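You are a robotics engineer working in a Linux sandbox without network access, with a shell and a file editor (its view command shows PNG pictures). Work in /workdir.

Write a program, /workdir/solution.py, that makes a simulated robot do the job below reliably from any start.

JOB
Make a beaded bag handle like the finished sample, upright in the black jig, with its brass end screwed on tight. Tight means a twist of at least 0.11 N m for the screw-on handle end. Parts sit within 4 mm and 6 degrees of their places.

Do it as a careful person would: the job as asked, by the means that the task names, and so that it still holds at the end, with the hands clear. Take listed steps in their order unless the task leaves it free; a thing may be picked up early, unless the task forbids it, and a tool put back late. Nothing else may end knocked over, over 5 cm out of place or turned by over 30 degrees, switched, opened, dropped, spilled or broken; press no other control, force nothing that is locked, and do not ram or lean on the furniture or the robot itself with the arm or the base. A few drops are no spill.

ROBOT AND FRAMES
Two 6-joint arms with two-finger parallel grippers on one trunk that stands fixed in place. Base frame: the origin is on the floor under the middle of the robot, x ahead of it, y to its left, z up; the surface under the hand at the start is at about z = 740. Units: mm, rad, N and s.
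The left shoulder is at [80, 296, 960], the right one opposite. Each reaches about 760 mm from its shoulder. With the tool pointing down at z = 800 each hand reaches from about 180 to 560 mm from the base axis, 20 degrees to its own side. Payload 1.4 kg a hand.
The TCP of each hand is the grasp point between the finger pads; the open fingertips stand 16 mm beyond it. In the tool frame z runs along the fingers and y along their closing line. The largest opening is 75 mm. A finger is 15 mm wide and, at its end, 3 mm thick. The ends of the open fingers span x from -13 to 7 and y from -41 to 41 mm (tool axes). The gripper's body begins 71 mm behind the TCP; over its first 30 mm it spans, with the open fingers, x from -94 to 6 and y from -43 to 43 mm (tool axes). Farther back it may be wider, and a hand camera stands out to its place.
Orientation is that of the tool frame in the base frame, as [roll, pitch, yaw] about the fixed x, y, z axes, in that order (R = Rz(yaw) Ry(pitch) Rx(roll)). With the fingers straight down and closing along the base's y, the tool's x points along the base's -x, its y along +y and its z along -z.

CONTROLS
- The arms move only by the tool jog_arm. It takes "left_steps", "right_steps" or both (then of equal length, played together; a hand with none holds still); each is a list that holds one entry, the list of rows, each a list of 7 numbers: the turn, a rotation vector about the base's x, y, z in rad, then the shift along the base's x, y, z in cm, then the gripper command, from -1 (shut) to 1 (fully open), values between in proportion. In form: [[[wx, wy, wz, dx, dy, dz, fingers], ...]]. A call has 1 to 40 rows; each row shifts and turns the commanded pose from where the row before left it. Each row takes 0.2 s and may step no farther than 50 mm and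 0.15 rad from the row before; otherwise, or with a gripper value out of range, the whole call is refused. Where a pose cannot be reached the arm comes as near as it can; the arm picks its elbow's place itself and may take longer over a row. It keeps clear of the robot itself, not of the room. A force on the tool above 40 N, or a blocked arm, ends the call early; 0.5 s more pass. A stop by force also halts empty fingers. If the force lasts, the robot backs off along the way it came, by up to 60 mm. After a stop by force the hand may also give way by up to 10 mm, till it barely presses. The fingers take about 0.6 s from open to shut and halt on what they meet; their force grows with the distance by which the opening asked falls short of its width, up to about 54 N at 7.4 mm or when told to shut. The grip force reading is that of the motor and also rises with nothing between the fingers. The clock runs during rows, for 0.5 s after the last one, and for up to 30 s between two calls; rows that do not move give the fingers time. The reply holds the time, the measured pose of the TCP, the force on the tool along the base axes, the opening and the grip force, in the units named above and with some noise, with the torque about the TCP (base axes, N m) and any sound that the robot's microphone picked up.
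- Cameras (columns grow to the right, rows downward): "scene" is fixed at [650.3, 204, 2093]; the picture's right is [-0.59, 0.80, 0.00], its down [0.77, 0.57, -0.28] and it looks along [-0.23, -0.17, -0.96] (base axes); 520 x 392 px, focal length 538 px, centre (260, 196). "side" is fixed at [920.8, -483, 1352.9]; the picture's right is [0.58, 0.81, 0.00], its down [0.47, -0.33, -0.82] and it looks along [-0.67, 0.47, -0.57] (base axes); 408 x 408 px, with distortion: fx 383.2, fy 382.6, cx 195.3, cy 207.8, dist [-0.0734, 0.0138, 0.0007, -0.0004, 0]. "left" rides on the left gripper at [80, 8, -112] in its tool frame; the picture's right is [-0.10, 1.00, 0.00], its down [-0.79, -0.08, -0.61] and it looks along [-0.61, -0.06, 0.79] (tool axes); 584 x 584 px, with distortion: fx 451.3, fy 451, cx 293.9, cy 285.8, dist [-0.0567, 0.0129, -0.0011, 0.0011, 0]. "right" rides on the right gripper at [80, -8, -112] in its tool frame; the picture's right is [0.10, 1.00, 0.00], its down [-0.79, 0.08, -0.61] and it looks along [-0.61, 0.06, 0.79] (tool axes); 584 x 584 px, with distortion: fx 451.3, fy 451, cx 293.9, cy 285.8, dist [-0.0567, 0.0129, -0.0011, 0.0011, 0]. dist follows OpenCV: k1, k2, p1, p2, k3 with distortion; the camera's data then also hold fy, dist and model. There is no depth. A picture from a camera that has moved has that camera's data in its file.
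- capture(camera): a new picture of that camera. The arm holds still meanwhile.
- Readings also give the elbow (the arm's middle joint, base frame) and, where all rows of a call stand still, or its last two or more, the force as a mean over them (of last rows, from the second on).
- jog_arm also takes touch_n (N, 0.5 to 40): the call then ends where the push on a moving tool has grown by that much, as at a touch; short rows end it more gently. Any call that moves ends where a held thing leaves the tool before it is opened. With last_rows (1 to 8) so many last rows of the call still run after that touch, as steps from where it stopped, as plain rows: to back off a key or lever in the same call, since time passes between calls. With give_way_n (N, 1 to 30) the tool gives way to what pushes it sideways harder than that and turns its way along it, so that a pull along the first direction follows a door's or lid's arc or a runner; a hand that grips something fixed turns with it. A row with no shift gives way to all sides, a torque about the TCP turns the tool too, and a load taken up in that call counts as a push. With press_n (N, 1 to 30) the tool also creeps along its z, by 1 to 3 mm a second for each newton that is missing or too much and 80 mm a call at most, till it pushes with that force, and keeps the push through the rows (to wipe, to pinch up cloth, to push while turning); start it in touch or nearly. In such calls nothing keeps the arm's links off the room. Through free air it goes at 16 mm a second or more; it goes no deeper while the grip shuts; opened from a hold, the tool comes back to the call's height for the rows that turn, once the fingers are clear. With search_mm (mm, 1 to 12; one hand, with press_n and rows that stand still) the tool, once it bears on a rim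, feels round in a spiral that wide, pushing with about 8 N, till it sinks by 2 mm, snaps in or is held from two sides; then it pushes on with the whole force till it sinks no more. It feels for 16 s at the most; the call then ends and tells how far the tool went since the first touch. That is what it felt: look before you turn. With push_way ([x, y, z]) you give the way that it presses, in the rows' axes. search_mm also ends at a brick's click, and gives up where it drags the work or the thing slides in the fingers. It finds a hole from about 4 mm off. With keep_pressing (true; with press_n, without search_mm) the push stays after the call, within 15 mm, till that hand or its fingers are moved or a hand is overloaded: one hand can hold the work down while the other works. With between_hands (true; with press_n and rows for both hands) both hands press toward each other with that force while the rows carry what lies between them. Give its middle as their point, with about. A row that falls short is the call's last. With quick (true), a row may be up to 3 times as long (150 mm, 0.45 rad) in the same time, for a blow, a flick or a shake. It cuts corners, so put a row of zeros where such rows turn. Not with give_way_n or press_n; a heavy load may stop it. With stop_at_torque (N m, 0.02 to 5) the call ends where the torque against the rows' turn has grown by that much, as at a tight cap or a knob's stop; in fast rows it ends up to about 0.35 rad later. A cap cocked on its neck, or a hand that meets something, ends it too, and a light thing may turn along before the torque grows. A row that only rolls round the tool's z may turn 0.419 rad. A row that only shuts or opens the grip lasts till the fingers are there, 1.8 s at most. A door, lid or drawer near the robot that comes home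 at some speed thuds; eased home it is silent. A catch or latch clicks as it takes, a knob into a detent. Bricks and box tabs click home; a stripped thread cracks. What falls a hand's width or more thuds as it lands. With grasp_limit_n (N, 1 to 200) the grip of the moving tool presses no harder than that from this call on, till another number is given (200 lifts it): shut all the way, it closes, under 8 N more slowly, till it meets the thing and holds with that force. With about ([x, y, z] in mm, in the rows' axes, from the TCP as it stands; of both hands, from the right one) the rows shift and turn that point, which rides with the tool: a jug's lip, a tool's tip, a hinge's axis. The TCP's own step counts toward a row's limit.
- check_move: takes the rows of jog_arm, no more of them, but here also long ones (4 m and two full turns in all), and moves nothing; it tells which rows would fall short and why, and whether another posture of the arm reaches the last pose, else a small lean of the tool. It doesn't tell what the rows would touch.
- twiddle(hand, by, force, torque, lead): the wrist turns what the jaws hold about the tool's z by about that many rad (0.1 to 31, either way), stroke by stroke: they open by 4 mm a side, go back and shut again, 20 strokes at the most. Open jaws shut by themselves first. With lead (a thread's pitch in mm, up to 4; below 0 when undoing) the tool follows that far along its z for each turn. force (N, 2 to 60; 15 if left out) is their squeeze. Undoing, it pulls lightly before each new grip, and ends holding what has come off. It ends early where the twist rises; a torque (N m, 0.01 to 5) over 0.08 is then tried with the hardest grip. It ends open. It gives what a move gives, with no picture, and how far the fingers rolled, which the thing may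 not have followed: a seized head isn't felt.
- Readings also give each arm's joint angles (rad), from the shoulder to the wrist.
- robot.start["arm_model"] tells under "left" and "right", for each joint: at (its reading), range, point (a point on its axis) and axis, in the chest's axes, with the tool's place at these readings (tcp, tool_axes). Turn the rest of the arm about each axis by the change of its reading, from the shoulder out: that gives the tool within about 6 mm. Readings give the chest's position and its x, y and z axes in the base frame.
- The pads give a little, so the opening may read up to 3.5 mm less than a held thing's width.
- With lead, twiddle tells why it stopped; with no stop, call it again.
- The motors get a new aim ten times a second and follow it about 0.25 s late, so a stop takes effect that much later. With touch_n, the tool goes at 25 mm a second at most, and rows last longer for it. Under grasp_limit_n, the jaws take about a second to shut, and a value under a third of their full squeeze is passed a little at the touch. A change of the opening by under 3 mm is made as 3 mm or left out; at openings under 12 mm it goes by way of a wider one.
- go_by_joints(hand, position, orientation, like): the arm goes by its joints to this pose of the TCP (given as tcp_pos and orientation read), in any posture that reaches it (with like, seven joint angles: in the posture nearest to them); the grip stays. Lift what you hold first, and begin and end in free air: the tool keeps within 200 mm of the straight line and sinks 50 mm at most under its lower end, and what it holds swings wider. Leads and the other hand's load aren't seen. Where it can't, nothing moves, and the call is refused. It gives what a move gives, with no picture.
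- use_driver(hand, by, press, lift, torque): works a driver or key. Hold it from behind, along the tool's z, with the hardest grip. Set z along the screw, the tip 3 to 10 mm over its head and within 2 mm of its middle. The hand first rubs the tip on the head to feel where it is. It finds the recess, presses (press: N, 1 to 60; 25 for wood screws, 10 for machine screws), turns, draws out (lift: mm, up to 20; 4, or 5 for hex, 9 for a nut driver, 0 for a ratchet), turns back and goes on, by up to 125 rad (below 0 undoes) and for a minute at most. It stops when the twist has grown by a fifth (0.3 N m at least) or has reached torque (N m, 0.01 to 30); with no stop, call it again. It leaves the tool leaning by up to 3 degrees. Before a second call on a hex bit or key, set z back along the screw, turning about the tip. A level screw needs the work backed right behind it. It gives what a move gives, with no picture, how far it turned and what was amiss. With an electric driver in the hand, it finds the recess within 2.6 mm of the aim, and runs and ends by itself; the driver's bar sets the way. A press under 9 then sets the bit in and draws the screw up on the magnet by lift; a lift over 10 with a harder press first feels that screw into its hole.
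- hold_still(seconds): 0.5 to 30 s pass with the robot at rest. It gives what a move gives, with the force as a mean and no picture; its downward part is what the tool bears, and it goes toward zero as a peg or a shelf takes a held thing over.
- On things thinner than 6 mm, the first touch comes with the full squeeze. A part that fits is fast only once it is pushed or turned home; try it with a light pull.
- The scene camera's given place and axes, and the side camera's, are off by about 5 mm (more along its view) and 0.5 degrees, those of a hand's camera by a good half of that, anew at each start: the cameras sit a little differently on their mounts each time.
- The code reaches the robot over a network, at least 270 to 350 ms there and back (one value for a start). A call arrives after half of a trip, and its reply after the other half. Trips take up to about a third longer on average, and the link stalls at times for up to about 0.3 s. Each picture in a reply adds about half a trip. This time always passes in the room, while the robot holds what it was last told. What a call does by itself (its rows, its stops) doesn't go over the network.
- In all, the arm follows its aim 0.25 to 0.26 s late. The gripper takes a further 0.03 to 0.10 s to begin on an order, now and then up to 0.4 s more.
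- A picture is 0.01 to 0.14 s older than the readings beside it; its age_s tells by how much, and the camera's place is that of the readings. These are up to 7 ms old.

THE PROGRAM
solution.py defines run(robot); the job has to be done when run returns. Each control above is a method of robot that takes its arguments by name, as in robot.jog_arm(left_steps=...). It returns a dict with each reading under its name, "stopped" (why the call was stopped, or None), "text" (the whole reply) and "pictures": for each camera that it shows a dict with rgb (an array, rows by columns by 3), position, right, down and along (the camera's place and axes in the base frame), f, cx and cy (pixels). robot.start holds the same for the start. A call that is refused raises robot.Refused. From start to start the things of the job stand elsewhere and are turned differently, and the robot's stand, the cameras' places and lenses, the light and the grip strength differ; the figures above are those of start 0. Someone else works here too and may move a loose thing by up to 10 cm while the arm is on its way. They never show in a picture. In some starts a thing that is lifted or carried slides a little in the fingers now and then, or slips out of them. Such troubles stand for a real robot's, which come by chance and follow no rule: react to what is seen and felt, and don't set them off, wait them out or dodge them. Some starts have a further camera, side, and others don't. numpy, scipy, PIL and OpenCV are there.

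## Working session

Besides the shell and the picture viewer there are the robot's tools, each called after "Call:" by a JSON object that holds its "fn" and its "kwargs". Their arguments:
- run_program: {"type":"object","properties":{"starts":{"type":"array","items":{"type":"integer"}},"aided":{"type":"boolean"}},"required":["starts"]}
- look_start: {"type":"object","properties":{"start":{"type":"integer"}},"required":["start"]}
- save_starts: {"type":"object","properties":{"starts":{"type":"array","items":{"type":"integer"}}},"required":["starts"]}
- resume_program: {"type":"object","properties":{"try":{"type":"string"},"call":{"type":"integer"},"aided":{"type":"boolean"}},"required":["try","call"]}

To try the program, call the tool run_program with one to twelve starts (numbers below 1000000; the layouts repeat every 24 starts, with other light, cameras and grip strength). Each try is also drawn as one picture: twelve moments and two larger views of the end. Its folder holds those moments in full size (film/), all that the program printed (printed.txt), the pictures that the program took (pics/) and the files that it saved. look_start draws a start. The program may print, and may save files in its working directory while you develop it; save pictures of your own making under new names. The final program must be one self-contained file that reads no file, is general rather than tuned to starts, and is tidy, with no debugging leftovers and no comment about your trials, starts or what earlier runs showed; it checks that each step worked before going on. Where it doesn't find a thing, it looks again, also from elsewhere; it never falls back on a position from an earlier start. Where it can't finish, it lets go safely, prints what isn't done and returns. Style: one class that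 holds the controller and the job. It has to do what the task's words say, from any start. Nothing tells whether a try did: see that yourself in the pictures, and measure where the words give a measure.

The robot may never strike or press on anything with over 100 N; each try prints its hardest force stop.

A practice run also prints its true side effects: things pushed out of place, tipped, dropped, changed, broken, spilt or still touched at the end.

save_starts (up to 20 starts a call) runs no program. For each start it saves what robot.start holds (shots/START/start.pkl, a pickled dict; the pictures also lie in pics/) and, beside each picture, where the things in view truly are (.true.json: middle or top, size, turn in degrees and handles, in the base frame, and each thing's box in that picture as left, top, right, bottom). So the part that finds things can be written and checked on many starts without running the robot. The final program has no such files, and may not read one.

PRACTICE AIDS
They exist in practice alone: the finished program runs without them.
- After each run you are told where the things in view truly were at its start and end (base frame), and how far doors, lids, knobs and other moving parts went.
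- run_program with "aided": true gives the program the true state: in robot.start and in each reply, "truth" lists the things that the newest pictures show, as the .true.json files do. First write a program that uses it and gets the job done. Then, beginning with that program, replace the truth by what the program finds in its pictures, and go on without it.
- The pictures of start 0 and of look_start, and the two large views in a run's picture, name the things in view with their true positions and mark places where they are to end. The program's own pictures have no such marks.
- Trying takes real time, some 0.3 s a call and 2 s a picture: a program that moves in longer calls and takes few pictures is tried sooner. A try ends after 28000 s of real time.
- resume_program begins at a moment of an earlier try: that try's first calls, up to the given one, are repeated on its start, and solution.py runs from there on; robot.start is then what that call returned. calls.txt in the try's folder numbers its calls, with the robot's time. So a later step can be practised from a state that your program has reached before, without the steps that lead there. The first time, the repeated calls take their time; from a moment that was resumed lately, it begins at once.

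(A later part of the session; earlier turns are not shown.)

```bash
cd /workdir && cat src/a_geometry.py src/a_geometry_colours.py src/b_consts.py
```

```text
"""Makes a beaded bag handle: rod into the jig, beads as on the sample, brass end screwed on.

The arms' readings are a few degrees and millimetres off, so one Kalman filter estimates
the arms' errors, the cameras' mounts and the parts' poses together, by fitting the parts'
outlines to the pictures. While one hand works, the other one watches from the side.
Units are mm, rad and N; `pitch` (below level) and `heading` of a tool are in degrees.
"""
from itertools import product
from types import SimpleNamespace

import cv2
import numpy as np
from scipy.spatial import ConvexHull
from scipy.spatial.transform import Rotation

HANDS = ("left", "right")
SIDE = {"left": 1, "right": -1}
JOINTS = [0, 1, 3, 4, 5, 6]
UP = np.array([0.0, 0.0, 1.0])
DEG = np.pi / 180
OPEN = 75.0

TABLE_Z = 740.0
BOARD_Z = 750.0
JIG_HEIGHT = 36.0
SLOT_DEPTH = 24.0
ROD_LENGTH = 214.0
ROD_SHOULDER = 32.0
ROD_REST_Z = 766.0
END_HEIGHT = 39.0
END_COLLAR = 15.0
ROD_ROLL = 10.0
STACK = range(168, 175)
SIGHT = 520.0
REACH = 765.0


# ---------------------------------------------------------------- rotations and arms

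def turn(vector):
    return cv2.Rodrigues(np.asarray(vector, float))[0]


def rotvec(matrix):
    return Rotation.from_matrix(matrix).as_rotvec()


def unit(vector):
    return vector / np.linalg.norm(vector, axis=-1, keepdims=True)


def level(heading):
    return np.array([np.cos(heading * DEG), np.sin(heading * DEG), 0.0])


def yawed(degrees):
    return turn(degrees * DEG * UP)


def heading_of(vector):
    return np.arctan2(vector[1], vector[0]) / DEG


def wrap(angle, period=360.0):
    return (angle + period / 2) % period - period / 2


def tool_axes(pitch, heading):
    """Axes of a tool that points along a heading, pitched down, with a level closing line."""
    z = np.cos(pitch * DEG) * level(heading) - np.sin(pitch * DEG) * UP
    y = level(heading + 90)
    return np.stack([np.cross(y, z), y, z], 1)


def twist_about(point):
    """Maps (shift, turn about a point) to (shift at the origin, turn)."""
    matrix = np.eye(6)
    matrix[:3, 3:] = np.cross(point, np.eye(3)).T
    return matrix


def root_of(covariance):
    values, vectors = np.linalg.eigh(covariance)
    return vectors * np.sqrt(np.maximum(values, 0))


def read_arm(model, chest):
    return SimpleNamespace(
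        at=np.array(model["at"])[JOINTS],
        limits=np.array(model["range"])[JOINTS],
        points=np.array(model["point"])[JOINTS] + chest,
        axes=unit(np.array(model["axis"])[JOINTS]),
        tcp=np.array(model["tcp"]) + chest,
        tool=Rotation.from_matrix(np.array(model["tool_axes"]).T).as_matrix())


def forward(arm, q):
    """Tool position and axes, and a point and the axis of each joint."""
    rot, shift, points, axes = np.eye(3), np.zeros(3), [], []
    for point, axis, angle in zip(arm.points, arm.axes, q - arm.at):
        points.append(rot @ point + shift)
        axes.append(rot @ axis)
        rot = rot @ turn(axis * angle)
        shift = points[-1] - rot @ point
    return rot @ arm.tcp + shift, rot @ arm.tool, np.array(points), np.array(axes)


def inverse(arm, position, rot, q):
    """Joint angles for a tool pose, from a first guess, and how far they miss it."""
    weight = np.array([1, 1, 1, 200, 200, 200.0])
    low, high = arm.limits[:, 0] - 0.1, arm.limits[:, 1] + 0.1
    low[2] = 0.3
    for _ in range(40):
        p, r, points, axes = forward(arm, q)
        miss = np.r_[position - p, rotvec(rot @ r.T)] * weight
        if np.linalg.norm(miss) < 0.02:
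            break
        jac = np.vstack([np.cross(axes, p - points).T, axes.T]) * weight[:, None]
        step = np.linalg.solve(jac.T @ jac + 25 * np.eye(6), jac.T @ miss)
        q = np.clip(q + step * min(1.0, 0.4 / np.abs(step).max()), low, high)
    return q, np.linalg.norm(miss)


# ---------------------------------------------------------------- shapes, as convex pieces

def piece(points, marks=(), gleam=None):
    """The convex hull of points.

    Marks are closed lines that show on its faces. A gleam shows in place of its outline while it lies level."""
    points = np.asarray(points, float)
    hull = ConvexHull(points)
    points = points[hull.vertices]
    centre = (points.min(0) + points.max(0)) / 2
    return SimpleNamespace(points=points, planes=np.unique(hull.equations.round(4), axis=0), centre=centre,
                           radius=np.linalg.norm(points - centre, axis=1).max(), marks=marks, gleam=gleam)


def circle(radius, z):
    return np.array([radius * level(angle) + z * UP for angle in np.linspace(0, 360, 32, endpoint=False)])


def lathe(profile, at=(0, 0, 0), **looks):
    return piece(np.concatenate([circle(*ring) for ring in profile]) + at, **looks)


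def box(xs, ys, zs):
    return piece([[x, y, z] for x in xs for y in ys for z in zs])


def rounded_plate(half_x, half_y, height, radius):
    arc = np.linspace(0, np.pi / 2, 4)
    return piece([[sx * (half_x - radius + radius * np.cos(a) * np.cos(b)),
                   sy * (half_y - radius + radius * np.cos(a) * np.sin(b)),
                   height / 2 + sz * (height / 2 - radius + radius * np.sin(a))]
                  for sx in (1, -1) for sy in (1, -1) for sz in (1, -1) for a in arc for b in arc])


def tab(root, tip):
    """The flat lug of a brass end: thin along x, with a window and round corners at its tip."""
    way = np.sign(tip - root)
    side = [(12, root)] + [(6 + 6 * np.cos(a), tip - way * 6 * (1 - np.sin(a))) for a in np.linspace(0, np.pi / 2, 6)]
    windows = [np.array([[x, y, tip - way * z] for y in (-7, 7) for z in (6, 11)]) for x in (-2, 2)]
    return piece([[x, s * y, z] for x in (-2, 2) for s in (1, -1) for y, z in side], windows)


def bead(radius, end_radius, height, chamfer=None):
    if chamfer:
        side = [(end_radius, -height / 2), (radius, chamfer - height / 2), (radius, height / 2 - chamfer),
                (end_radius, height / 2)]
    else:
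        side = [(np.sqrt(radius ** 2 - (radius ** 2 - end_radius ** 2) * t * t), t * height / 2)
                for t in np.linspace(-1, 1, 11)]
    marks = [circle(r, z) for r in (3.6, end_radius) for z in (-height / 2, height / 2)]
    return SimpleNamespace(radius=radius, height=height, shape=[lathe(side, marks=marks)])


BEADS = {
    "brown": bead(10.5, 5.4, 18.0),
    "teal": bead(12.0, 10.5, 15.0, chamfer=1.5),
    "white": bead(12.0, 6.6, 20.0),
    "pink": bead(11.0, 8.1, 20.0),
    "orange": bead(15.0, 8.3, 25.0),
    "yellow": bead(14.0, 12.2, 10.0, chamfer=2.0),
    "blue": bead(13.0, 6.9, 20.0, chamfer=9.3),
}
JIG = ([rounded_plate(40, 60, 10.2, 3), box((-22, 22), (-32, 32), (10.2, JIG_HEIGHT))]
       + [lathe([(4, 10.2), (4, 11.2)], (x, y, 0)) for x in (-30.1, 30.1) for y in (-50.1, 50.1)])
ROD = [tab(SLOT_DEPTH, 0), lathe([(8, 24), (9, 25), (9, ROD_SHOULDER - 1), (8, ROD_SHOULDER)]),
       lathe([(2.5, ROD_SHOULDER), (2.5, ROD_LENGTH - 1), (1.6, ROD_LENGTH)],
             gleam=np.r_[circle(1.2, ROD_SHOULDER), circle(1.2, ROD_LENGTH)])]
REST = [box((17, 26), (-25, 25), (34.5, 194.5))] + [box((-4, 17), (-20, 20), (z - 5, z + 5)) for z in (54.5, 174.5)]
SAMPLE = [lathe([(radius, 0), (radius, height)]) for radius, height in ((60, 11), (40, 44), (18, 258))]
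END = [lathe([(8, 0), (9, 1), (9, END_COLLAR - 1), (8, END_COLLAR)]), tab(END_COLLAR, END_HEIGHT)]

SHAPES = {"jig": JIG, "rod": ROD, "end": END, **{kind: BEADS[kind].shape for kind in BEADS}}

# Corners of one finger in the tool frame, with y counted outward from its pad.
FINGER = np.array([[4.74, 0, 16], [-5.61, 0, 16], [5.34, 2.63, 16.25], [-6, 3, 16],
                   [7.49, 0, -8], [5.49, 7.41, -11.15], [-18.32, 0, 2.13], [-27, 6, -8],
                   [15.22, 0.37, -48.06], [5.74, 23.58, -50.49], [-54.67, 2.42, -38.85], [-60.93, 23.49, -48.51]])
FINGER_ROOT = np.array([[x, y, z] for x in (-95, 17) for y in (0, 27) for z in (-48, -71)])
WHOLE_FINGER = (FINGER[:8], FINGER[4:], FINGER_ROOT)
HAND_BODY = [box((-94, 10), (-66, 66), (-57, -101)), lathe([(33, -101), (33, -240)], (-44, 0, 0))]
HAND_CAMERA = box((-10, 98), (-22, 22), (-104, -136))


def fingers(width, parts=(FINGER[:8], FINGER[4:])):
    return [piece((part + [0, width / 2, 0]) * [1, side, 1]) for side in (1, -1) for part in parts]


def placed(parts, position, rot):
    """Pieces carried from their own frame into the room."""
    return [SimpleNamespace(points=part.points @ rot.T + position, centre=rot @ part.centre + position, radius=part.radius,
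                            planes=np.c_[part.planes[:, :3] @ rot.T, part.planes[:, 3] - part.planes[:, :3] @ (position @ rot)])
            for part in parts]


def apart(a, b, margin):
    """Whether a face of one piece keeps the other one off by the margin."""
    if np.linalg.norm(a.centre - b.centre) > a.radius + b.radius + margin:
        return True
    return any(((two.points @ one.planes[:, :3].T).min(0) + one.planes[:, 3]).max() > margin for one, two in ((a, b), (b, a)))


def crossed(part, eye, points, margin):
    """Which lines of sight, from the eye to the points, pass through a piece grown by a margin."""
    rays = points - eye
    near = np.clip((rays @ (part.centre - eye)) / (rays * rays).sum(1), 0, 1)
    close = np.linalg.norm(eye + rays * near[:, None] - part.centre, axis=1) < part.radius + 2 * margin
    if close.any():
        gap = part.planes[:, :3] @ eye + part.planes[:, 3] - margin
        rate = rays[close] @ part.planes[:, :3].T
        meet = -gap / np.where(np.abs(rate) < 1e-9, 1e-9, rate)
        enter = np.where(rate < 0, meet, 0).max(1)
        leave = np.where(rate < 0, 1, meet).min(1)
        close[close] = np.maximum(enter, 0) < np.minimum(leave, 1)
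    return close


# ---------------------------------------------------------------- pictures

def make_view(name, picture):
    rgb = picture["rgb"]
    axes = np.array([picture["right"], picture["down"], picture["along"]], float).T
    position, rot = np.array(picture["position"], float), Rotation.from_matrix(axes).as_matrix()
    return SimpleNamespace(
        name=name, rgb=rgb, size=np.array(rgb.shape[1::-1]), position=position, rot=rot, given=(position, rot),
        f=picture["f"], dist=np.array(picture.get("dist", [0] * 5), float),
        matrix=np.array([[picture["f"], 0, picture["cx"] - 0.5],
                         [0, picture.get("fy", picture["f"]), picture["cy"] - 0.5], [0, 0, 1]]),
        light=cv2.GaussianBlur((rgb.astype(np.float32) / 255) ** 2.2, (0, 0), 0.7), edges=None, tints=None)


def shade(light):
    """Light on a scale where an edge shows as well in shadow as in the sun."""
    return (light + 1e-4) ** 0.23


def depth(view, points):
    return (points - view.position) @ view.rot[:, 2]


def project(view, points):
    local = (np.asarray(points, float) - view.position) @ view.rot
    z = np.maximum(local[..., 2], 1.0)
    x, y = local[..., 0] / z, local[..., 1] / z
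    k1, k2, p1, p2, _ = view.dist
    r2 = np.minimum(x * x + y * y, 2.0)
    radial = 1 + k1 * r2 + k2 * r2 * r2
    x, y = x * radial + 2 * p1 * x * y + p2 * (r2 + 2 * x * x), y * radial + p1 * (r2 + 2 * y * y) + 2 * p2 * x * y
    return np.stack([x, y], -1) * view.matrix.diagonal()[:2] + view.matrix[:2, 2]


def rays(view, pixels):
    flat = cv2.undistortPoints(np.asarray(pixels, float).reshape(-1, 1, 2), view.matrix, view.dist).reshape(-1, 2)
    return unit(np.c_[flat, np.ones(len(flat))] @ view.rot.T)


def in_frame(view, pixels, border=2):
    return ((pixels > border) & (pixels < view.size - 1 - border)).all(-1)


def sample(image, pixels):
    pixels = np.asarray(pixels, np.float32)
    return cv2.remap(image, pixels[..., 0], pixels[..., 1], cv2.INTER_LINEAR, borderMode=cv2.BORDER_REPLICATE)


def breadth(view, points):
    """The least width, in pixels, of what these points span."""
    return min(cv2.minAreaRect(project(view, points).astype(np.float32))[1])


def outline(view, corners):
    """Points along the outline of a convex piece, with their outward normals across the line of sight."""
    local = (corners - view.position) @ view.rot
    z = np.maximum(local[:, 2], 5.0)
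    flat = local[:, :2] / z[:, None] * view.f
    ring = cv2.convexHull(flat.astype(np.float32), returnPoints=False).ravel()
    ring = np.r_[ring, ring[0]]
    run = np.r_[0, np.cumsum(np.linalg.norm(np.diff(flat[ring], axis=0), axis=1))]
    spacing = np.clip(run[-1] / 60, 1.5, 3.0)
    stops = np.arange(spacing / 2, min(run[-1], 6000), spacing)
    side = np.searchsorted(run, stops) - 1
    a, b = ring[side], ring[side + 1]
    share = (stops - run[side]) / (run[side + 1] - run[side])
    share = share * z[a] / (share * z[a] + (1 - share) * z[b])
    points = corners[a] + (corners[b] - corners[a]) * share[:, None]
    return points, unit(np.cross(corners[b] - corners[a], points - view.position))


def find_edges(view, points, normals, window):
    """Offset (px) and strength of the best edge along each normal."""
    steps = np.arange(-window - 1, window + 1.01, 0.5)
    reach = steps * (depth(view, points) / view.f)[:, None]
    light = sample(view.light, project(view, points[:, None] + normals[:, None] * reach[..., None]))
    slope, strength = (np.linalg.norm(values[:, 2:] - values[:, :-2], axis=2) for values in (light, shade(light)))
    steps = steps[1:-1]
    strength = strength[:, 1:-1] * ((slope[:, 1:-1] >= slope[:, :-2]) & (slope[:, 1:-1] > slope[:, 2:]))
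    liking = np.sqrt(strength) * np.exp(-0.5 * (steps[1:-1] / (0.7 * window)) ** 2)
    rows, best = np.arange(len(points)), 1 + liking.argmax(1)
    before, top, after = slope[rows, best - 1], slope[rows, best], slope[rows, best + 1]
    fine = np.clip(0.5 * (before - after) / np.minimum(before - 2 * top + after, -1e-9), -1, 1)
    return steps[best] + 0.5 * fine, strength[rows, best - 1]


def edge_maps(view):
    """Edge strength, from 0 to 1, across each of six directions."""
    if view.edges is None:
        image = shade(view.light)
        gx, gy = cv2.Sobel(image, -1, 1, 0) / 8, cv2.Sobel(image, -1, 0, 1) / 8
        stretch, shear = (gx * gx - gy * gy).sum(2), (2 * gx * gy).sum(2)
        size = np.hypot(stretch, shear) + 1e-9
        strength = np.sqrt(size) / (np.sqrt(size) + 0.025)
        view.edges = [(strength * np.maximum((np.cos(a) * stretch + np.sin(a) * shear) / size, 0) ** 2).astype("f")
                      for a in np.arange(6) * np.pi / 3]
    return view.edges


def search_outline(view, points, normals, spread, middle):
    """Lays an outline on the most edges by ever finer random search among twists of this covariance and middle.

    Returns the best twist, less the middle."""
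    chosen = np.unique(np.linspace(0, len(points) - 1, 120).astype(int))
    points, normals = points[chosen], normals[chosen]
    pixels = project(view, points)
    across = project(view, points + 0.3 * normals) - pixels
    bins = np.round(np.arctan2(across[:, 1], across[:, 0]) * 6 / np.pi).astype(int) % 6
    root = root_of(spread)
    flow = np.stack([(project(view, points + 0.1 * (mode[:3] + np.cross(mode[3:], points))) - pixels) / 0.1
                     for mode in root.T]).reshape(6, -1)
    pixels = project(view, points + middle[:3] + np.cross(middle[3:], points))
    stiffness = flow @ flow.T / len(points)
    random = np.random.default_rng(0)
    blur = np.clip(np.sqrt(stiffness.trace()) / 5, 1, 7)
    trials = 1.3 * random.normal(size=(5000 if blur > 1 else 1000, 6))
    for blur in [*np.geomspace(blur, 1, 1 + int(blur ** 0.7)), 0.7]:
        disc = cv2.getStructuringElement(cv2.MORPH_ELLIPSE, (2 * int(blur / 1.5) + 1,) * 2)
        places = (pixels + (trials @ flow).reshape(len(trials), -1, 2)).astype("f")
        score = -0.004 * (trials ** 2).sum(1)
        for k in np.unique(bins):
            wide = cv2.GaussianBlur(cv2.dilate(edge_maps(view)[k], disc), (0, 0), 0.6 * blur)
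            score += sample(wide, places[:, bins == k]).sum(1) / len(points)
        best = trials[np.argsort(-score)[:25]]
        jitter = np.linalg.cholesky(np.linalg.inv(4 * np.eye(6) + stiffness / (0.6 * blur) ** 2))
        trials = np.r_[best, np.repeat(best, 60, 0) + random.normal(size=(1500, 6)) @ jitter.T]
    return root @ best[0]



# ---------------------------------------------------------------- colours

# Red, green and blue as the cameras show them, relative to the table top.
COLOURS = {
    "brown": (0.63, 0.52, 0.50), "teal": (0.26, 1.05, 1.45), "white": (1.14, 1.35, 1.82), "pink": (1.05, 0.56, 1.20),
    "orange": (1.14, 0.77, 0.44), "yellow": (1.28, 1.37, 0.56), "blue": (0.29, 0.66, 1.54), "brass": (0.84, 0.70, 0.34),
    "black": (0.30, 0.38, 0.53), "wood": (1.0, 1.0, 1.0), "shadow": (0.68, 0.65, 0.62), "board": (0.62, 0.81, 1.10),
}


def tint(colour):
    """The shares of red, green and blue, and a trace of the brightness."""
    total = np.sum(colour, -1, keepdims=True)
    return np.concatenate([colour / total, 0.1 * np.log(total / 3)], -1).astype("f")


def likeness(tints):
    """For each known colour, how much tints are like it: 1 where it is near and the nearest, falling off to 0."""
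    distances = {name: np.linalg.norm(tints - tint(np.array(colour)), axis=-1) for name, colour in COLOURS.items()}
    nearest = np.minimum(np.min(list(distances.values()), 0), 0.1)
    return {name: np.exp(-((distance - nearest) / 0.03) ** 2) for name, distance in distances.items()}


def colour_of(kind):
    return {"jig": "black", "rod": "brass", "end": "brass"}.get(kind, kind)


def plane(cell, z, farthest=900):
    """A grid of places over the table."""
    return np.stack(np.meshgrid(np.arange(220, farthest, cell), np.arange(-560, 560, cell), z), -1)[:, :, 0]


def within_sight(view, points):
    return in_frame(view, project(view, points)) & (np.linalg.norm(points - view.position, axis=-1) < SIGHT)


def blobs(view, colour, radius, z, on_board=False):
    """The places at a height, and in reach, where a patch of a colour and radius stands out; the clearest first.

    On the board, which looks white in the sun, a white bead is told by its dark hole."""
    def blurred(image, cells):
        return cv2.GaussianBlur(image, (0, 0), cells)

    places = plane(radius / 5, z, REACH)
    tints = sample(view.tints, project(view, places))
    like = likeness(tints)
    own = like[colour] * in_frame(view, project(view, places))
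    score = blurred(own, 3) - blurred(own, 10)
    if on_board and colour == "white":
        score = 15 * (blurred(tints[..., 3], 2.0) - blurred(tints[..., 3], 0.7)) * (blurred(own, 2.5) > 0.4)
    score *= blurred(like["board"] + like["white"], 12) >= 0.3 * on_board
    peaks = (score == cv2.dilate(score, np.ones((15, 15)))) & (score > 0.28) & within_sight(view, places)
    return places[peaks][np.argsort(-score[peaks])[:5]]


def steel_heading(view, root):
    """The heading along which a thin grey stripe leads away from a place, or None."""
    headings = np.arange(0, 360, 1.0)
    along, across = (np.array([level(heading + angle) for heading in headings])[:, None] for angle in (0, 90))
    line = root + along * np.arange(30, 190, 4.0)[:, None]
    blue = [sample(view.tints[..., 2], project(view, line + offset * across)) for offset in (-8, 8, -2, 0, 2)]
    stripe = np.max(blue[2:], 0) - np.max(blue[:2], 0) > 0.025
    share = (stripe & in_frame(view, project(view, line))).mean(1)
    return headings[share.argmax()] if share.max() > 0.35 else None


def guesses(view, kind):
    """For each patch of its colour, the ways in which a thing may lie there: (position, axes, spread, pivot)."""
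    if kind == "jig":
        return [[(seed - 18 * UP, yawed(angle), [12, 12, 0.1, 0.05, 0.05, 18], 18 * UP) for angle in (0, 45, -45, 90)]
                for seed in blobs(view, "black", 55, TABLE_Z + 18)]
    if kind == "end":
        return [[(seed - 20 * UP, yawed(angle), [4, 4, 0.3, 0.3, 0.3, 15], 20 * UP) for angle in (0, 45, -45, 90)]
                for seed in blobs(view, "brass", 12, TABLE_Z + 20)]
    if kind == "rod":
        stripes = [(seed, steel_heading(view, seed)) for seed in blobs(view, "brass", 12, ROD_REST_Z)]
        return [[(seed - 15 * level(heading), tool_axes(0, heading) @ yawed(ROD_ROLL), [0.7, 3, 4, 2, 0.7, 4], 15 * UP)]
                for seed, heading in stripes if heading is not None]
    rise = BEADS[kind].height / 2 * (kind == "white")
    return [[(seed - rise * UP, np.eye(3), [3, 3, 2, 0.5, 0.5, 1], 0 * UP)]
            for seed in blobs(view, kind, BEADS[kind].radius, BOARD_Z + BEADS[kind].height / 2 + rise, on_board=True)]


def read_column(view, feet):
    """Finds a finished handle over one of these places: that place and its beads from the bottom up, or twice None."""
    toward = unit((view.position - feet) * [1, 1, 0])[:, None]
    front = feet[:, None] + 9 * toward + np.arange(0.5, STACK[-1] + END_COLLAR)[:, None] * UP
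    like = likeness(view.tints)
    middle, left, right = (project(view, front[:, ::6] + offset * np.cross(toward, UP)) for offset in (0, 22, -22))
    contrast = np.max([sample(like[kind], middle) - sample(like[kind], left) - sample(like[kind], right)
                       for kind in BEADS], 0).mean(1)
    feet, front = (values[contrast > 0.7 * contrast.max()] for values in (feet, front))
    sums = {colour: np.pad(sample(like[colour], project(view, front)).T.cumsum(0), ((1, 0), (0, 0))) for colour in like}
    kinds, heights = list(BEADS), [int(BEADS[kind].height) for kind in BEADS]
    best, last = np.full((STACK[-1] + 1, len(feet)), -np.inf), np.zeros((STACK[-1] + 1, len(feet)), int)
    best[0] = 0
    for top in range(1, len(best)):
        scores = [best[top - height] + sums[kind][top] - sums[kind][top - height] if top >= height else best[top]
                  for kind, height in zip(kinds, heights)]
        best[top], last[top] = np.max(scores, 0), np.argmax(scores, 0)
    totals = [(best[top] + sums["brass"][top + int(END_COLLAR)] - sums["brass"][top]) / (top + END_COLLAR) for top in STACK]
    index, foot = np.unravel_index(np.argmax(totals), np.shape(totals))
    if totals[index][foot] < 0.65 or contrast.max() < 0.4:
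        return None, None
    top, order = STACK[index], []
    while top:
        order.insert(0, kinds[last[top, foot]])
        top -= heights[last[top, foot]]
    return feet[foot], order

# ---------------------------------------------------------------- settings

STILL = (np.zeros(3), np.zeros(3))
WORK_SPOT = np.array([550.0, 0.0, 760.0])
BACKLASH = 0.11 * DEG
# How an arm differs from its readings: the usual value of each error, and its spread.
ARM_ERRORS = {
    "offset": (np.array([0, 0.8, -0.5, 1.0, 0, 0]) * DEG, np.array([0.9, 0.9, 0.9, 3.0, 2.5, 3.0]) * DEG),
    "sag": (np.array([0, 0.3, 0, 1.8, 2.2, 0]) * DEG, np.array([0.01, 0.3, 0.3, 0.8, 0.8, 0.01]) * DEG),
    "base": (np.array([6, 0, 7.5, 0, -DEG, 0]), np.array([10, 5, 4, 0.3 * DEG, 0.4 * DEG, 0.01 * DEG])),
    "tool": (np.array([0.9, 0, -1.1]), np.full(3, 0.8)),
    "slack": (np.zeros(9), np.array([0.08 * DEG] * 3 + [0.16 * DEG] * 3 + [0.4] * 3)),
}
# By how much friction keeps each joint behind its command; at the shoulder it grows with the load.
LAG = np.array([0.11, 0.265, 0.15, 0.15, 0.14, 0.16]) * DEG
STRAIGHT_ELBOW = 0.42
FREE_Z = TABLE_Z + 44
TIGHT = 0.2
SCREW_TURN = 2208.0
LEEWAY = 25.0
EDGE = 0.016
SWELL = 0.8
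MIN_POINTS = 12
# The share of its outline that has to lie on edges for a thing to count as found on the table.
CLEARLY = {"jig": 0.5, "rod": 0.62, "end": 0.68, **dict.fromkeys(BEADS, 0.45)}

# How to hold each part: its point `hold` comes to the point `pad` of the tool, whose axes in the part's frame
# are tool_axes(pitch, lean). `twins` are the turns that leave the part as it is.
HALF_TURNS = [yawed(0), yawed(180)]
GRIPS = {
    "rod": SimpleNamespace(hold=86 * UP, pad=8 * UP, force=200, twins=HALF_TURNS,
                           pitches=(20, 15, 10, 5), leans=range(-40, 41, 5)),
    "end": SimpleNamespace(hold=27 * UP, pad=9 * UP, force=40, twins=HALF_TURNS,
                           pitches=(46, 43, 40, 37, 34, 20, 10), leans=(0, 90)),
    **dict.fromkeys(BEADS, SimpleNamespace(
        hold=0 * UP, pad=np.array([1.0, 0.0, 10.5]), force=30, pitches=(49, 47, 45, 35, 25, 15, 5), leans=(0,),
        twins=[turn([flip, 0, 0]) @ yawed(angle) for flip in (0, np.pi) for angle in range(0, 360, 10)])),
}
# The patches of the table that the cameras search in turn.
PATCHES = [np.array([x, y, TABLE_Z]) for x in (370, 530, 690) for y in (-360, -180, 0, 180, 360)]
# The places that they turn to in search of the sample.
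OUTLOOKS = [np.array([x, y, 860.0]) for x in (780, 620) for y in (-150, 150, -330, 330)]


class Setback(Exception):
    """A step did not work and has to be tried anew."""


def require(condition, trouble):
    if not condition:
        raise Setback(trouble)


def other(hand):
    return HANDS[hand == "left"]


def kind_of(name):
    return name.split()[0]


def eased(full_steps):
    """Shares of a way, from 0 to 1, with a gentle start and end and no step above 1 / full_steps."""
    count = int(np.ceil(full_steps))
    if count <= 1:
        return np.array([0.0, 1.0])
    speeds = np.r_[0.25, 0.65, np.ones(count - 1), 0.65, 0.25]
    return np.r_[0, np.cumsum(speeds)] / speeds.sum()
```

```bash
cd /workdir && cat src/c_core.py
```

```text
class HandleMaker:
    """The controller (estimate, cameras, motion) and the job."""

    def __init__(self, robot):
        self.robot = robot
        self.reading = robot.start
        chest = np.array(robot.start["chest position"], float)
        self.arms = {hand: read_arm(robot.start["arm_model"][hand], chest) for hand in HANDS}
        self.joints = {hand: self.read_joints(hand) for hand in HANDS}
        self.play = dict.fromkeys(HANDS, 0.0)
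        self.lag = {hand: np.zeros(6) for hand in HANDS}
        self.opening = dict.fromkeys(HANDS, OPEN)
        self.things, self.obstacles, self.grips = {}, {}, {}
        self.fixed, self.last_seen, self.stack, self.screwing = set(), {}, [], None
        self.blocks, self.state, self.cov = {}, np.zeros(0), np.zeros((0, 0))
        self.mounts, self.table_light = {}, dict.fromkeys(HANDS, np.array([0.5, 0.35, 0.17]))
        for name, picture in robot.start["pictures"].items():
            view = make_view(name, picture)
            if name in HANDS:
                position, rot = self.read_pose(name)
                self.mounts[name] = (rot.T @ (view.position - position), rot.T @ view.rot)
                self.declare((name, "mount"), [3.0] * 3 + [0.25 * DEG] * 3)
            else:
                self.declare((name, "mount"), [6.0] * 3 + [0.5 * DEG] * 3)
        for hand in HANDS:
            for block, (usual, spread) in ARM_ERRORS.items():
                self.declare((hand, block), spread)
                self.value(hand, block)[:] = usual

    # ------------------------------------------------------------ the estimate

    def declare(self, key, spread):
        """Starts a block of the state afresh, with these standard deviations or this covariance."""
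        spread = np.asarray(spread, float)
        if key not in self.blocks:
            self.blocks[key] = slice(len(self.state), len(self.state) + len(spread))
            self.state = np.pad(self.state, (0, len(spread)))
            self.cov = np.pad(self.cov, (0, len(spread)))
        block = self.blocks[key]
        self.state[block] = 0
        self.cov[block, :] = self.cov[:, block] = 0
        self.cov[block, block] = np.diag(spread ** 2) if spread.ndim == 1 else spread

    def value(self, *key):
        return self.state[self.blocks[key]]

    def read_pose(self, hand):
        return (np.array(self.reading[hand + "_tcp_pos"], float),
                Rotation.from_euler("xyz", self.reading[hand + "_orientation"]).as_matrix())

    def read_joints(self, hand):
        """The joint angles, refined by the finer reading of the tool's pose."""
        rounded = np.array(self.reading[hand + "_joint angles"], float)[JOINTS]
        q, miss = inverse(self.arms[hand], *self.read_pose(hand), rounded)
        return q if miss < 1 else rounded

    def take_reading(self, reply):
        """Takes new readings; the slack in the joints changes where an arm has moved."""
        self.reading = reply
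        for hand in HANDS:
            old, self.joints[hand] = self.joints[hand], self.read_joints(hand)
            moved = self.joints[hand] - old
            self.play[hand] = np.clip(self.play[hand] + moved[0], -BACKLASH, BACKLASH)
            keep = 0.995 if np.abs(moved).max() < 0.0025 else 0.85 * np.exp(-np.abs(moved).max() / 0.3)
            block = self.blocks[hand, "slack"]
            self.state[block] *= keep
            self.cov[block, :] *= keep
            self.cov[:, block] *= keep
            self.cov[block, block] += np.diag(ARM_ERRORS["slack"][1] ** 2) * (1 - keep ** 2)

    def joint_errors(self, hand, q):
        """By how much the joints truly differ from these readings, and gravity's lever on each."""
        position, rot, points, axes = forward(self.arms[hand], q)
        centre = position + rot @ [-44, 0, -130]
        lever = (axes * np.cross(centre - points, -UP)).sum(1) / 300
        errors = self.value(hand, "offset") + self.value(hand, "sag") * lever + self.value(hand, "slack")[:6]
        errors[0] -= self.play[hand]
        return errors, lever

    def true_arm(self, hand):
        arm, base = self.arms[hand], self.value(hand, "base")
        rot = turn(base[3:])
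        shift = WORK_SPOT - rot @ WORK_SPOT + base[:3] + self.value(hand, "slack")[6:]
        return SimpleNamespace(at=arm.at, limits=arm.limits, points=arm.points @ rot.T + shift, axes=arm.axes @ rot.T,
                               tcp=rot @ (arm.tcp + arm.tool @ self.value(hand, "tool")) + shift, tool=rot @ arm.tool)

    def hand_pose(self, hand):
        """The tool's true position and axes, and its twist for a change of the state."""
        errors, lever = self.joint_errors(hand, self.joints[hand])
        position, rot, points, axes = forward(self.true_arm(hand), self.joints[hand] + errors)
        by_joint = np.vstack([np.cross(points, axes).T, axes.T])
        twist = np.zeros((6, len(self.state)))
        twist[:, self.blocks[hand, "offset"]] = by_joint
        twist[:, self.blocks[hand, "sag"]] = by_joint * lever
        twist[:, self.blocks[hand, "slack"]] = np.c_[by_joint, np.eye(6, 3)]
        twist[:, self.blocks[hand, "base"]] = twist_about(WORK_SPOT)
        twist[:3, self.blocks[hand, "tool"]] = rot
        return position, rot, twist

    def mounted_pose(self, key, hand, position, rot):
        """Pose and twist of what sits at a pose on a hand (or in the room), corrected by a block of the state."""
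        if hand:
            base, axes, twist = self.hand_pose(hand)
        else:
            base, axes, twist = np.zeros(3), np.eye(3), np.zeros((6, len(self.state)))
        change = self.state[self.blocks[key]]
        position = base + axes @ (position + change[:3])
        twist[:, self.blocks[key]] = twist_about(position) @ np.kron(np.eye(2), axes)
        return position, axes @ turn(change[3:]) @ rot, twist

    def pose(self, name):
        thing = self.things[name]
        return self.mounted_pose((name, "pose"), thing.hand, thing.position, thing.rot)

    def put(self, name, shape, position, rot, spread, hand=None, pivot=(0, 0, 0)):
        """Enters a thing at a pose in the room, from where it may ride on a hand.

        `spread` tells how unsure that is, along and about the axes of that hand, or else its own;
        the turns are in degrees, about the point `pivot` of the thing."""
        position = np.asarray(position, float)
        if hand:
            base, axes, _ = self.hand_pose(hand)
            position, rot = axes.T @ (position - base), axes.T @ rot
        self.things[name] = SimpleNamespace(shape=shape, hand=hand, position=position, rot=rot)
        root = twist_about(rot @ np.asarray(pivot, float)) @ np.kron(np.diag([1, DEG]), np.eye(3) if hand else rot) * spread
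        self.declare((name, "pose"), root @ root.T)

    def loosen(self, name, spread, hand=None, pivot=(0, 0, 0)):
        """Keeps a thing where it is believed to be, but allows that it has moved."""
        self.put(name, self.things[name].shape, *self.pose(name)[:2], spread, hand, pivot)

    # ------------------------------------------------------------ seeing

    def look(self, camera):
        """A new picture, taken when the arm has come to rest."""
        for _ in range(3):
            view = make_view(camera, self.robot.capture(camera=camera)["pictures"][camera])
            if camera not in HANDS:
                break
            position, rot = self.read_pose(camera)
            if np.linalg.norm(view.position - position - rot @ self.mounts[camera][0]) < 3.5:
                break
            self.take_reading(self.robot.hold_still(seconds=0.5))
        self.aim(view)
        return view

    def aim(self, view):
        """Sets a view's pose from the estimate and returns its twist."""
        hand = view.name if view.name in HANDS else None
        place = self.mounts[hand] if hand else view.given
        view.position, view.rot, twist = self.mounted_pose((view.name, "mount"), hand, *place)
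        return twist

    def screens(self, view, name=None):
        """What may hide a thing in a view: (pieces, position, axes, margin) of the hands and the other things."""
        found = []
        for hand in HANDS:
            if name != hand + " fingers":
                parts = fingers(self.reading[hand + "_width"], WHOLE_FINGER) + HAND_BODY
                margin = 0.8 if hand in (view.name, name and self.things[name].hand) else 2.0
                found.append((parts + [HAND_CAMERA] * (hand != view.name), *self.hand_pose(hand)[:2], margin))
        found += [(thing.shape, *self.pose(key)[:2], 0.7) for key, thing in self.things.items() if key != name]
        return found + [(parts, np.zeros(3), np.eye(3), 0.0) for parts in self.obstacles.values()]

    @staticmethod
    def unhidden(view, points, screens):
        clear = in_frame(view, project(view, points)) & (depth(view, points) > 40)
        for parts, position, rot, margin in screens:
            eye, local = (view.position - position) @ rot, (points - position) @ rot
            for part in parts:
                clear[clear] = ~crossed(part, eye, local[clear], margin)
        return clear

    def contour(self, view, name, screens):
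        """The visible outline of a thing: points, normals, and their motion (px) for a change of the state."""
        twist = -self.aim(view)
        position, rot, own_twist = self.pose(name)
        shape = self.things[name].shape
        points, normals = [], []
        for part in shape:
            rest = ([fellow for fellow in shape if fellow is not part], position, rot, 0.4)
            marks = [mark for mark in part.marks if breadth(view, position + mark @ rot.T) > 3]
            rim = part.points if part.gleam is None or abs(rot[2, 2]) > 0.7 else part.gleam
            for line in (rim, *marks):
                p, n = outline(view, position + line @ rot.T)
                clear = self.unhidden(view, p, screens + [rest] + [([part], position, rot, -0.1)] * (line is not rim))
                points.append(p[clear])
                normals.append(n[clear])
        points, normals = np.concatenate(points), np.concatenate(normals)
        twist = twist + own_twist
        rows = np.c_[normals, np.cross(points, normals)] @ twist * (view.f / depth(view, points))[:, None]
        return points, normals, rows, twist

    def track(self, view, name, need=0.5):
        """Fits a thing's outline to a view. Keeps the fit, and returns its share of edges, if that reaches `need`."""
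        before, information = self.state.copy(), np.linalg.inv(self.cov)
        screens, random = self.screens(view, name), np.random.default_rng(0)
        best = SimpleNamespace(merit=need, share=0.0, state=before, cov=self.cov)
        for attempt in range(4):
            self.state = before + (0.8 * root_of(self.cov) @ random.normal(size=len(before)) if attempt else 0)
            share, total = self.fit_outline(view, name, screens, before, information)
            merit = share - 0.003 * (self.state - before) @ information @ (self.state - before)
            if merit > best.merit:
                best = SimpleNamespace(merit=merit, share=share, state=self.state, cov=np.linalg.inv(total))
            if merit > 0.75:
                break
        self.state, self.cov = best.state, (best.cov + best.cov.T) / 2
        self.aim(view)
        return best.share

    def fit_outline(self, view, name, screens, before, information):
        """One search and refinement from the present state: the share of edges, and the information after it."""
        points, normals, rows, twist = self.contour(view, name, screens)
        if len(points) < MIN_POINTS:
            return 0.0, information
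        spread = twist @ self.cov @ twist.T
        found = search_outline(view, points, normals, spread, twist @ (before - self.state))
        self.state = before + self.cov @ twist.T @ np.linalg.pinv(spread, 1e-12) @ found
        for window in (4, 3, 2, 2, 2):
            points, normals, rows, _ = self.contour(view, name, screens)
            if len(points) < MIN_POINTS:
                return 0.0, information
            offsets, strength = find_edges(view, points, normals, window)
            trust = np.clip(strength / EDGE - 0.5, 0, 1) / (1 + (offsets / (0.35 * window)) ** 2) ** 2
            weights = trust * min(1.0, 70 / len(points)) / 0.6 ** 2
            gain = rows.T * weights - np.outer(rows.T @ weights, weights) / (weights.sum() + 1 / SWELL ** 2)
            total = information + gain @ rows
            self.state = self.state + np.linalg.solve(total, gain @ offsets - information @ (self.state - before))
        near = np.abs(offsets) < np.maximum(0.9, 0.35 * view.f / depth(view, points))
        return float(np.mean(near & (strength > EDGE))), total

    def track_fingers(self, view, hand):
        """Fits the outline of a hand's fingers, which tells its own camera's mount and the other one where it is."""
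        name = hand + " fingers"
        self.put(name, fingers(self.reading[hand + "_width"]), *self.hand_pose(hand)[:2], [0.02] * 6, hand)
        self.track(view, name, 0.4)
        del self.things[name]

    def see(self, camera, *names):
        """Takes a picture and fits these things to it; returns the names of those that were found."""
        view = self.look(camera)
        for hand in {self.things[name].hand for name in names} - {None, camera}:
            self.track_fingers(view, hand)
        return {name for name in names if self.track(view, name)}

    # ------------------------------------------------------------ moving

    def jog(self, hand, steps, **options):
        """Plays (shift, turn) steps; tells why the arm stopped early, or None."""
        grip = float(2 * self.opening[hand] / OPEN - 1)
        rows = []
        for shift, spin in steps:
            count = 1 + int(max(np.linalg.norm(shift) / 49, np.linalg.norm(spin) / 0.149))
            rows += [[*map(float, spin / count), *map(float, shift / count / 10), grip]] * count
        for first in range(0, len(rows), 40):
            try:
                self.take_reading(self.robot.jog_arm(**{hand + "_steps": [rows[first:first + 40]]}, **options))
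            except self.robot.Refused as refusal:
                raise Setback(f"a move was refused: {refusal}") from refusal
            halt = self.reading["stopped"] or next((why for key, why in self.reading.items() if "out of reach" in key), None)
            if halt:
                self.lag[hand] = np.zeros(6)
                return halt
        return None

    def set_opening(self, hand, opening, **options):
        self.opening[hand] = opening
        self.jog(hand, [STILL] * 3, **options)
        return self.reading[hand + "_width"]

    def joints_for(self, hand, position, rot, margin=0.03):
        """The joint readings at which the tool truly has a pose, or None where it can't."""
        arm = self.true_arm(hand)
        guess = np.array([0, 0.5, 1.5, 0.5, np.pi / 2, 0])
        guess[0] = np.sign(arm.axes[0, 2]) * heading_of(position - arm.points[0]) * DEG
        q, miss = inverse(arm, position, rot, guess)
        q = q - self.joint_errors(hand, q)[0]
        inside = (q > arm.limits[:, 0] + margin).all() and (q < arm.limits[:, 1] - margin).all()
        return q if miss < 0.5 and inside and q[2] > STRAIGHT_ELBOW else None

    def follow(self, hand, path, **options):
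        """Leads the arm through a list of joint readings that begins with the present ones, making up for friction."""
        at, poses = path[0], []
        for q in path:
            lag = LAG * [1, self.joint_errors(hand, q)[1][1], 1, 1, 1, 1]
            moves = np.abs(q - at) > 0.25 * lag
            self.lag[hand] = np.where(moves, np.sign(q - at) * lag, self.lag[hand])
            at = np.where(moves, q, at)
            poses.append(forward(self.arms[hand], at + self.lag[hand])[:2])
        steps = [(b[0] - a[0], rotvec(b[1] @ a[1].T)) for a, b in zip(poses, poses[1:])]
        return self.jog(hand, steps + [STILL], **options)

    def held(self, hand):
        return next((name for name, thing in self.things.items() if thing.hand == hand), None)

    def hand_parts(self, hand, opening=None):
        """The pieces of a hand and of what it holds, in the tool frame."""
        parts = fingers(opening or self.reading[hand + "_width"], WHOLE_FINGER) + HAND_BODY + [HAND_CAMERA]
        name = self.held(hand)
        if name:
            base, axes, _ = self.hand_pose(hand)
            position, rot, _ = self.pose(name)
            parts = parts + placed(self.things[name].shape, (position - base) @ axes, axes.T @ rot)
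        return parts

    def clear(self, hand, poses, margin, floor=FREE_Z, ignore=None, opening=None):
        """Whether a hand, at each of these poses, stays over a floor and keeps a margin from all that is known."""
        around = placed(self.hand_parts(other(hand)), *self.hand_pose(other(hand))[:2]) + sum(self.obstacles.values(), [])
        for name, thing in self.things.items():
            if name != ignore and not thing.hand:
                around += placed(thing.shape, *self.pose(name)[:2])
        parts = self.hand_parts(hand, opening)
        return all(own.points[:, 2].min() > floor and all(apart(own, part, margin) for part in around)
                   for pose in poses for own in placed(parts, *pose))

    def joint_path(self, hand, start, goal):
        """Joint readings, a row apart, with all joints turning evenly."""
        poses = [forward(self.arms[hand], q)[:2] for q in np.linspace(start, goal, 9)]
        largest = max(max(np.linalg.norm(b[0] - a[0]) / 36, np.linalg.norm(rotvec(b[1] @ a[1].T)) / 0.12)
                      for a, b in zip(poses, poses[1:]))
        return [start + (goal - start) * share for share in eased(8 * largest)[1:]]

    def travel(self, hand, position, rot):
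        """Goes to a pose through free air, raising the arm at the shoulder as far as the way needs. Tells if it could."""
        start, goal = self.joints[hand], self.joints_for(hand, position, rot)
        if goal is None or not self.clear(hand, [(position, rot)], 6.0):
            return False
        arm = self.true_arm(hand)
        for margin in (20.0, 8.0, 0.0):
            for lift in (0.0, 0.15, 0.3, 0.5, 0.8):
                raised = np.array([0, -lift, 0, 0, 0, 0])
                stops = [start, start + raised, goal + raised, goal] if lift else [start, goal]
                path = [start] + [q for a, b in zip(stops, stops[1:]) for q in self.joint_path(hand, a, b)]
                poses = [forward(arm, q + self.joint_errors(hand, q)[0])[:2] for q in path]
                midway = [pose for pose in poses if min(np.linalg.norm(pose[0] - poses[end][0]) for end in (0, -1)) > margin]
                if self.clear(hand, midway, margin):
                    halt = self.follow(hand, path)
                    require(not halt, f"the {hand} arm was stopped on its way: {halt}")
                    return True
        return False

    def step(self, hand, shift, spin=(0, 0, 0), point=(0, 0, 0), pace=25.0, turn_pace=0.1, **options):
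        """Shifts a point of the tool and turns about it, along the room's true axes, as far as the arm reaches."""
        arm, path = self.true_arm(hand), [self.joints[hand]]
        true_q = path[0] + self.joint_errors(hand, path[0])[0]
        position, rot = forward(arm, true_q)[:2]
        for share in eased(max(np.linalg.norm(shift) / pace, np.linalg.norm(spin) / turn_pace))[1:]:
            axes = turn(share * np.asarray(spin)) @ rot
            true_q, miss = inverse(arm, position + share * np.asarray(shift) + (rot - axes) @ point, axes, true_q)
            if miss > 1.0:
                break
            path.append(true_q - self.joint_errors(hand, true_q - self.joint_errors(hand, path[-1])[0])[0])
        return self.follow(hand, path, **options)

    def go(self, hand, position, rot, point=(0, 0, 0), **options):
        """One straight move of a point of the tool to a position."""
        now, axes, _ = self.hand_pose(hand)
        spin = rotvec(rot @ axes.T)
        return self.step(hand, position - now - axes @ point, spin * (np.linalg.norm(spin) > 0.7 * DEG), point, **options)

    def viewpoint(self, hand, target, distance, pitch, heading, off_axis=22.0):
        """The tool pose from which its camera sees a target beyond the fingertips."""
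        rot = tool_axes(pitch, heading)
        sight = rot @ [-np.sin(off_axis * DEG), 0, np.cos(off_axis * DEG)]
        return target - distance * sight - rot @ self.mounts[hand][0], rot

    def watch(self, hand, target, choices):
        """Takes a camera to the first free viewpoint out of (distance, pitch, heading) choices. Tells if it could."""
        now, axes, _ = self.hand_pose(hand)
        for choice in choices:
            position, rot = self.viewpoint(hand, target, *choice)
            if np.linalg.norm(position - now) < 12 and np.linalg.norm(rotvec(rot @ axes.T)) < 3 * DEG:
                return True
            if (self.joints_for(hand, position, rot, 0.06) is not None and self.clear(hand, [(position, rot)], 20.0)
                    and self.travel(hand, position, rot)):
                return True
        return False

    def park(self, hand):
        return self.travel(hand, np.array([330.0, 300.0 * SIDE[hand], 1000.0]), tool_axes(70, 0))

    def radial(self, hand, position):
        """The heading from a shoulder to a position."""
        return heading_of(position - self.arms[hand].points[0])
```

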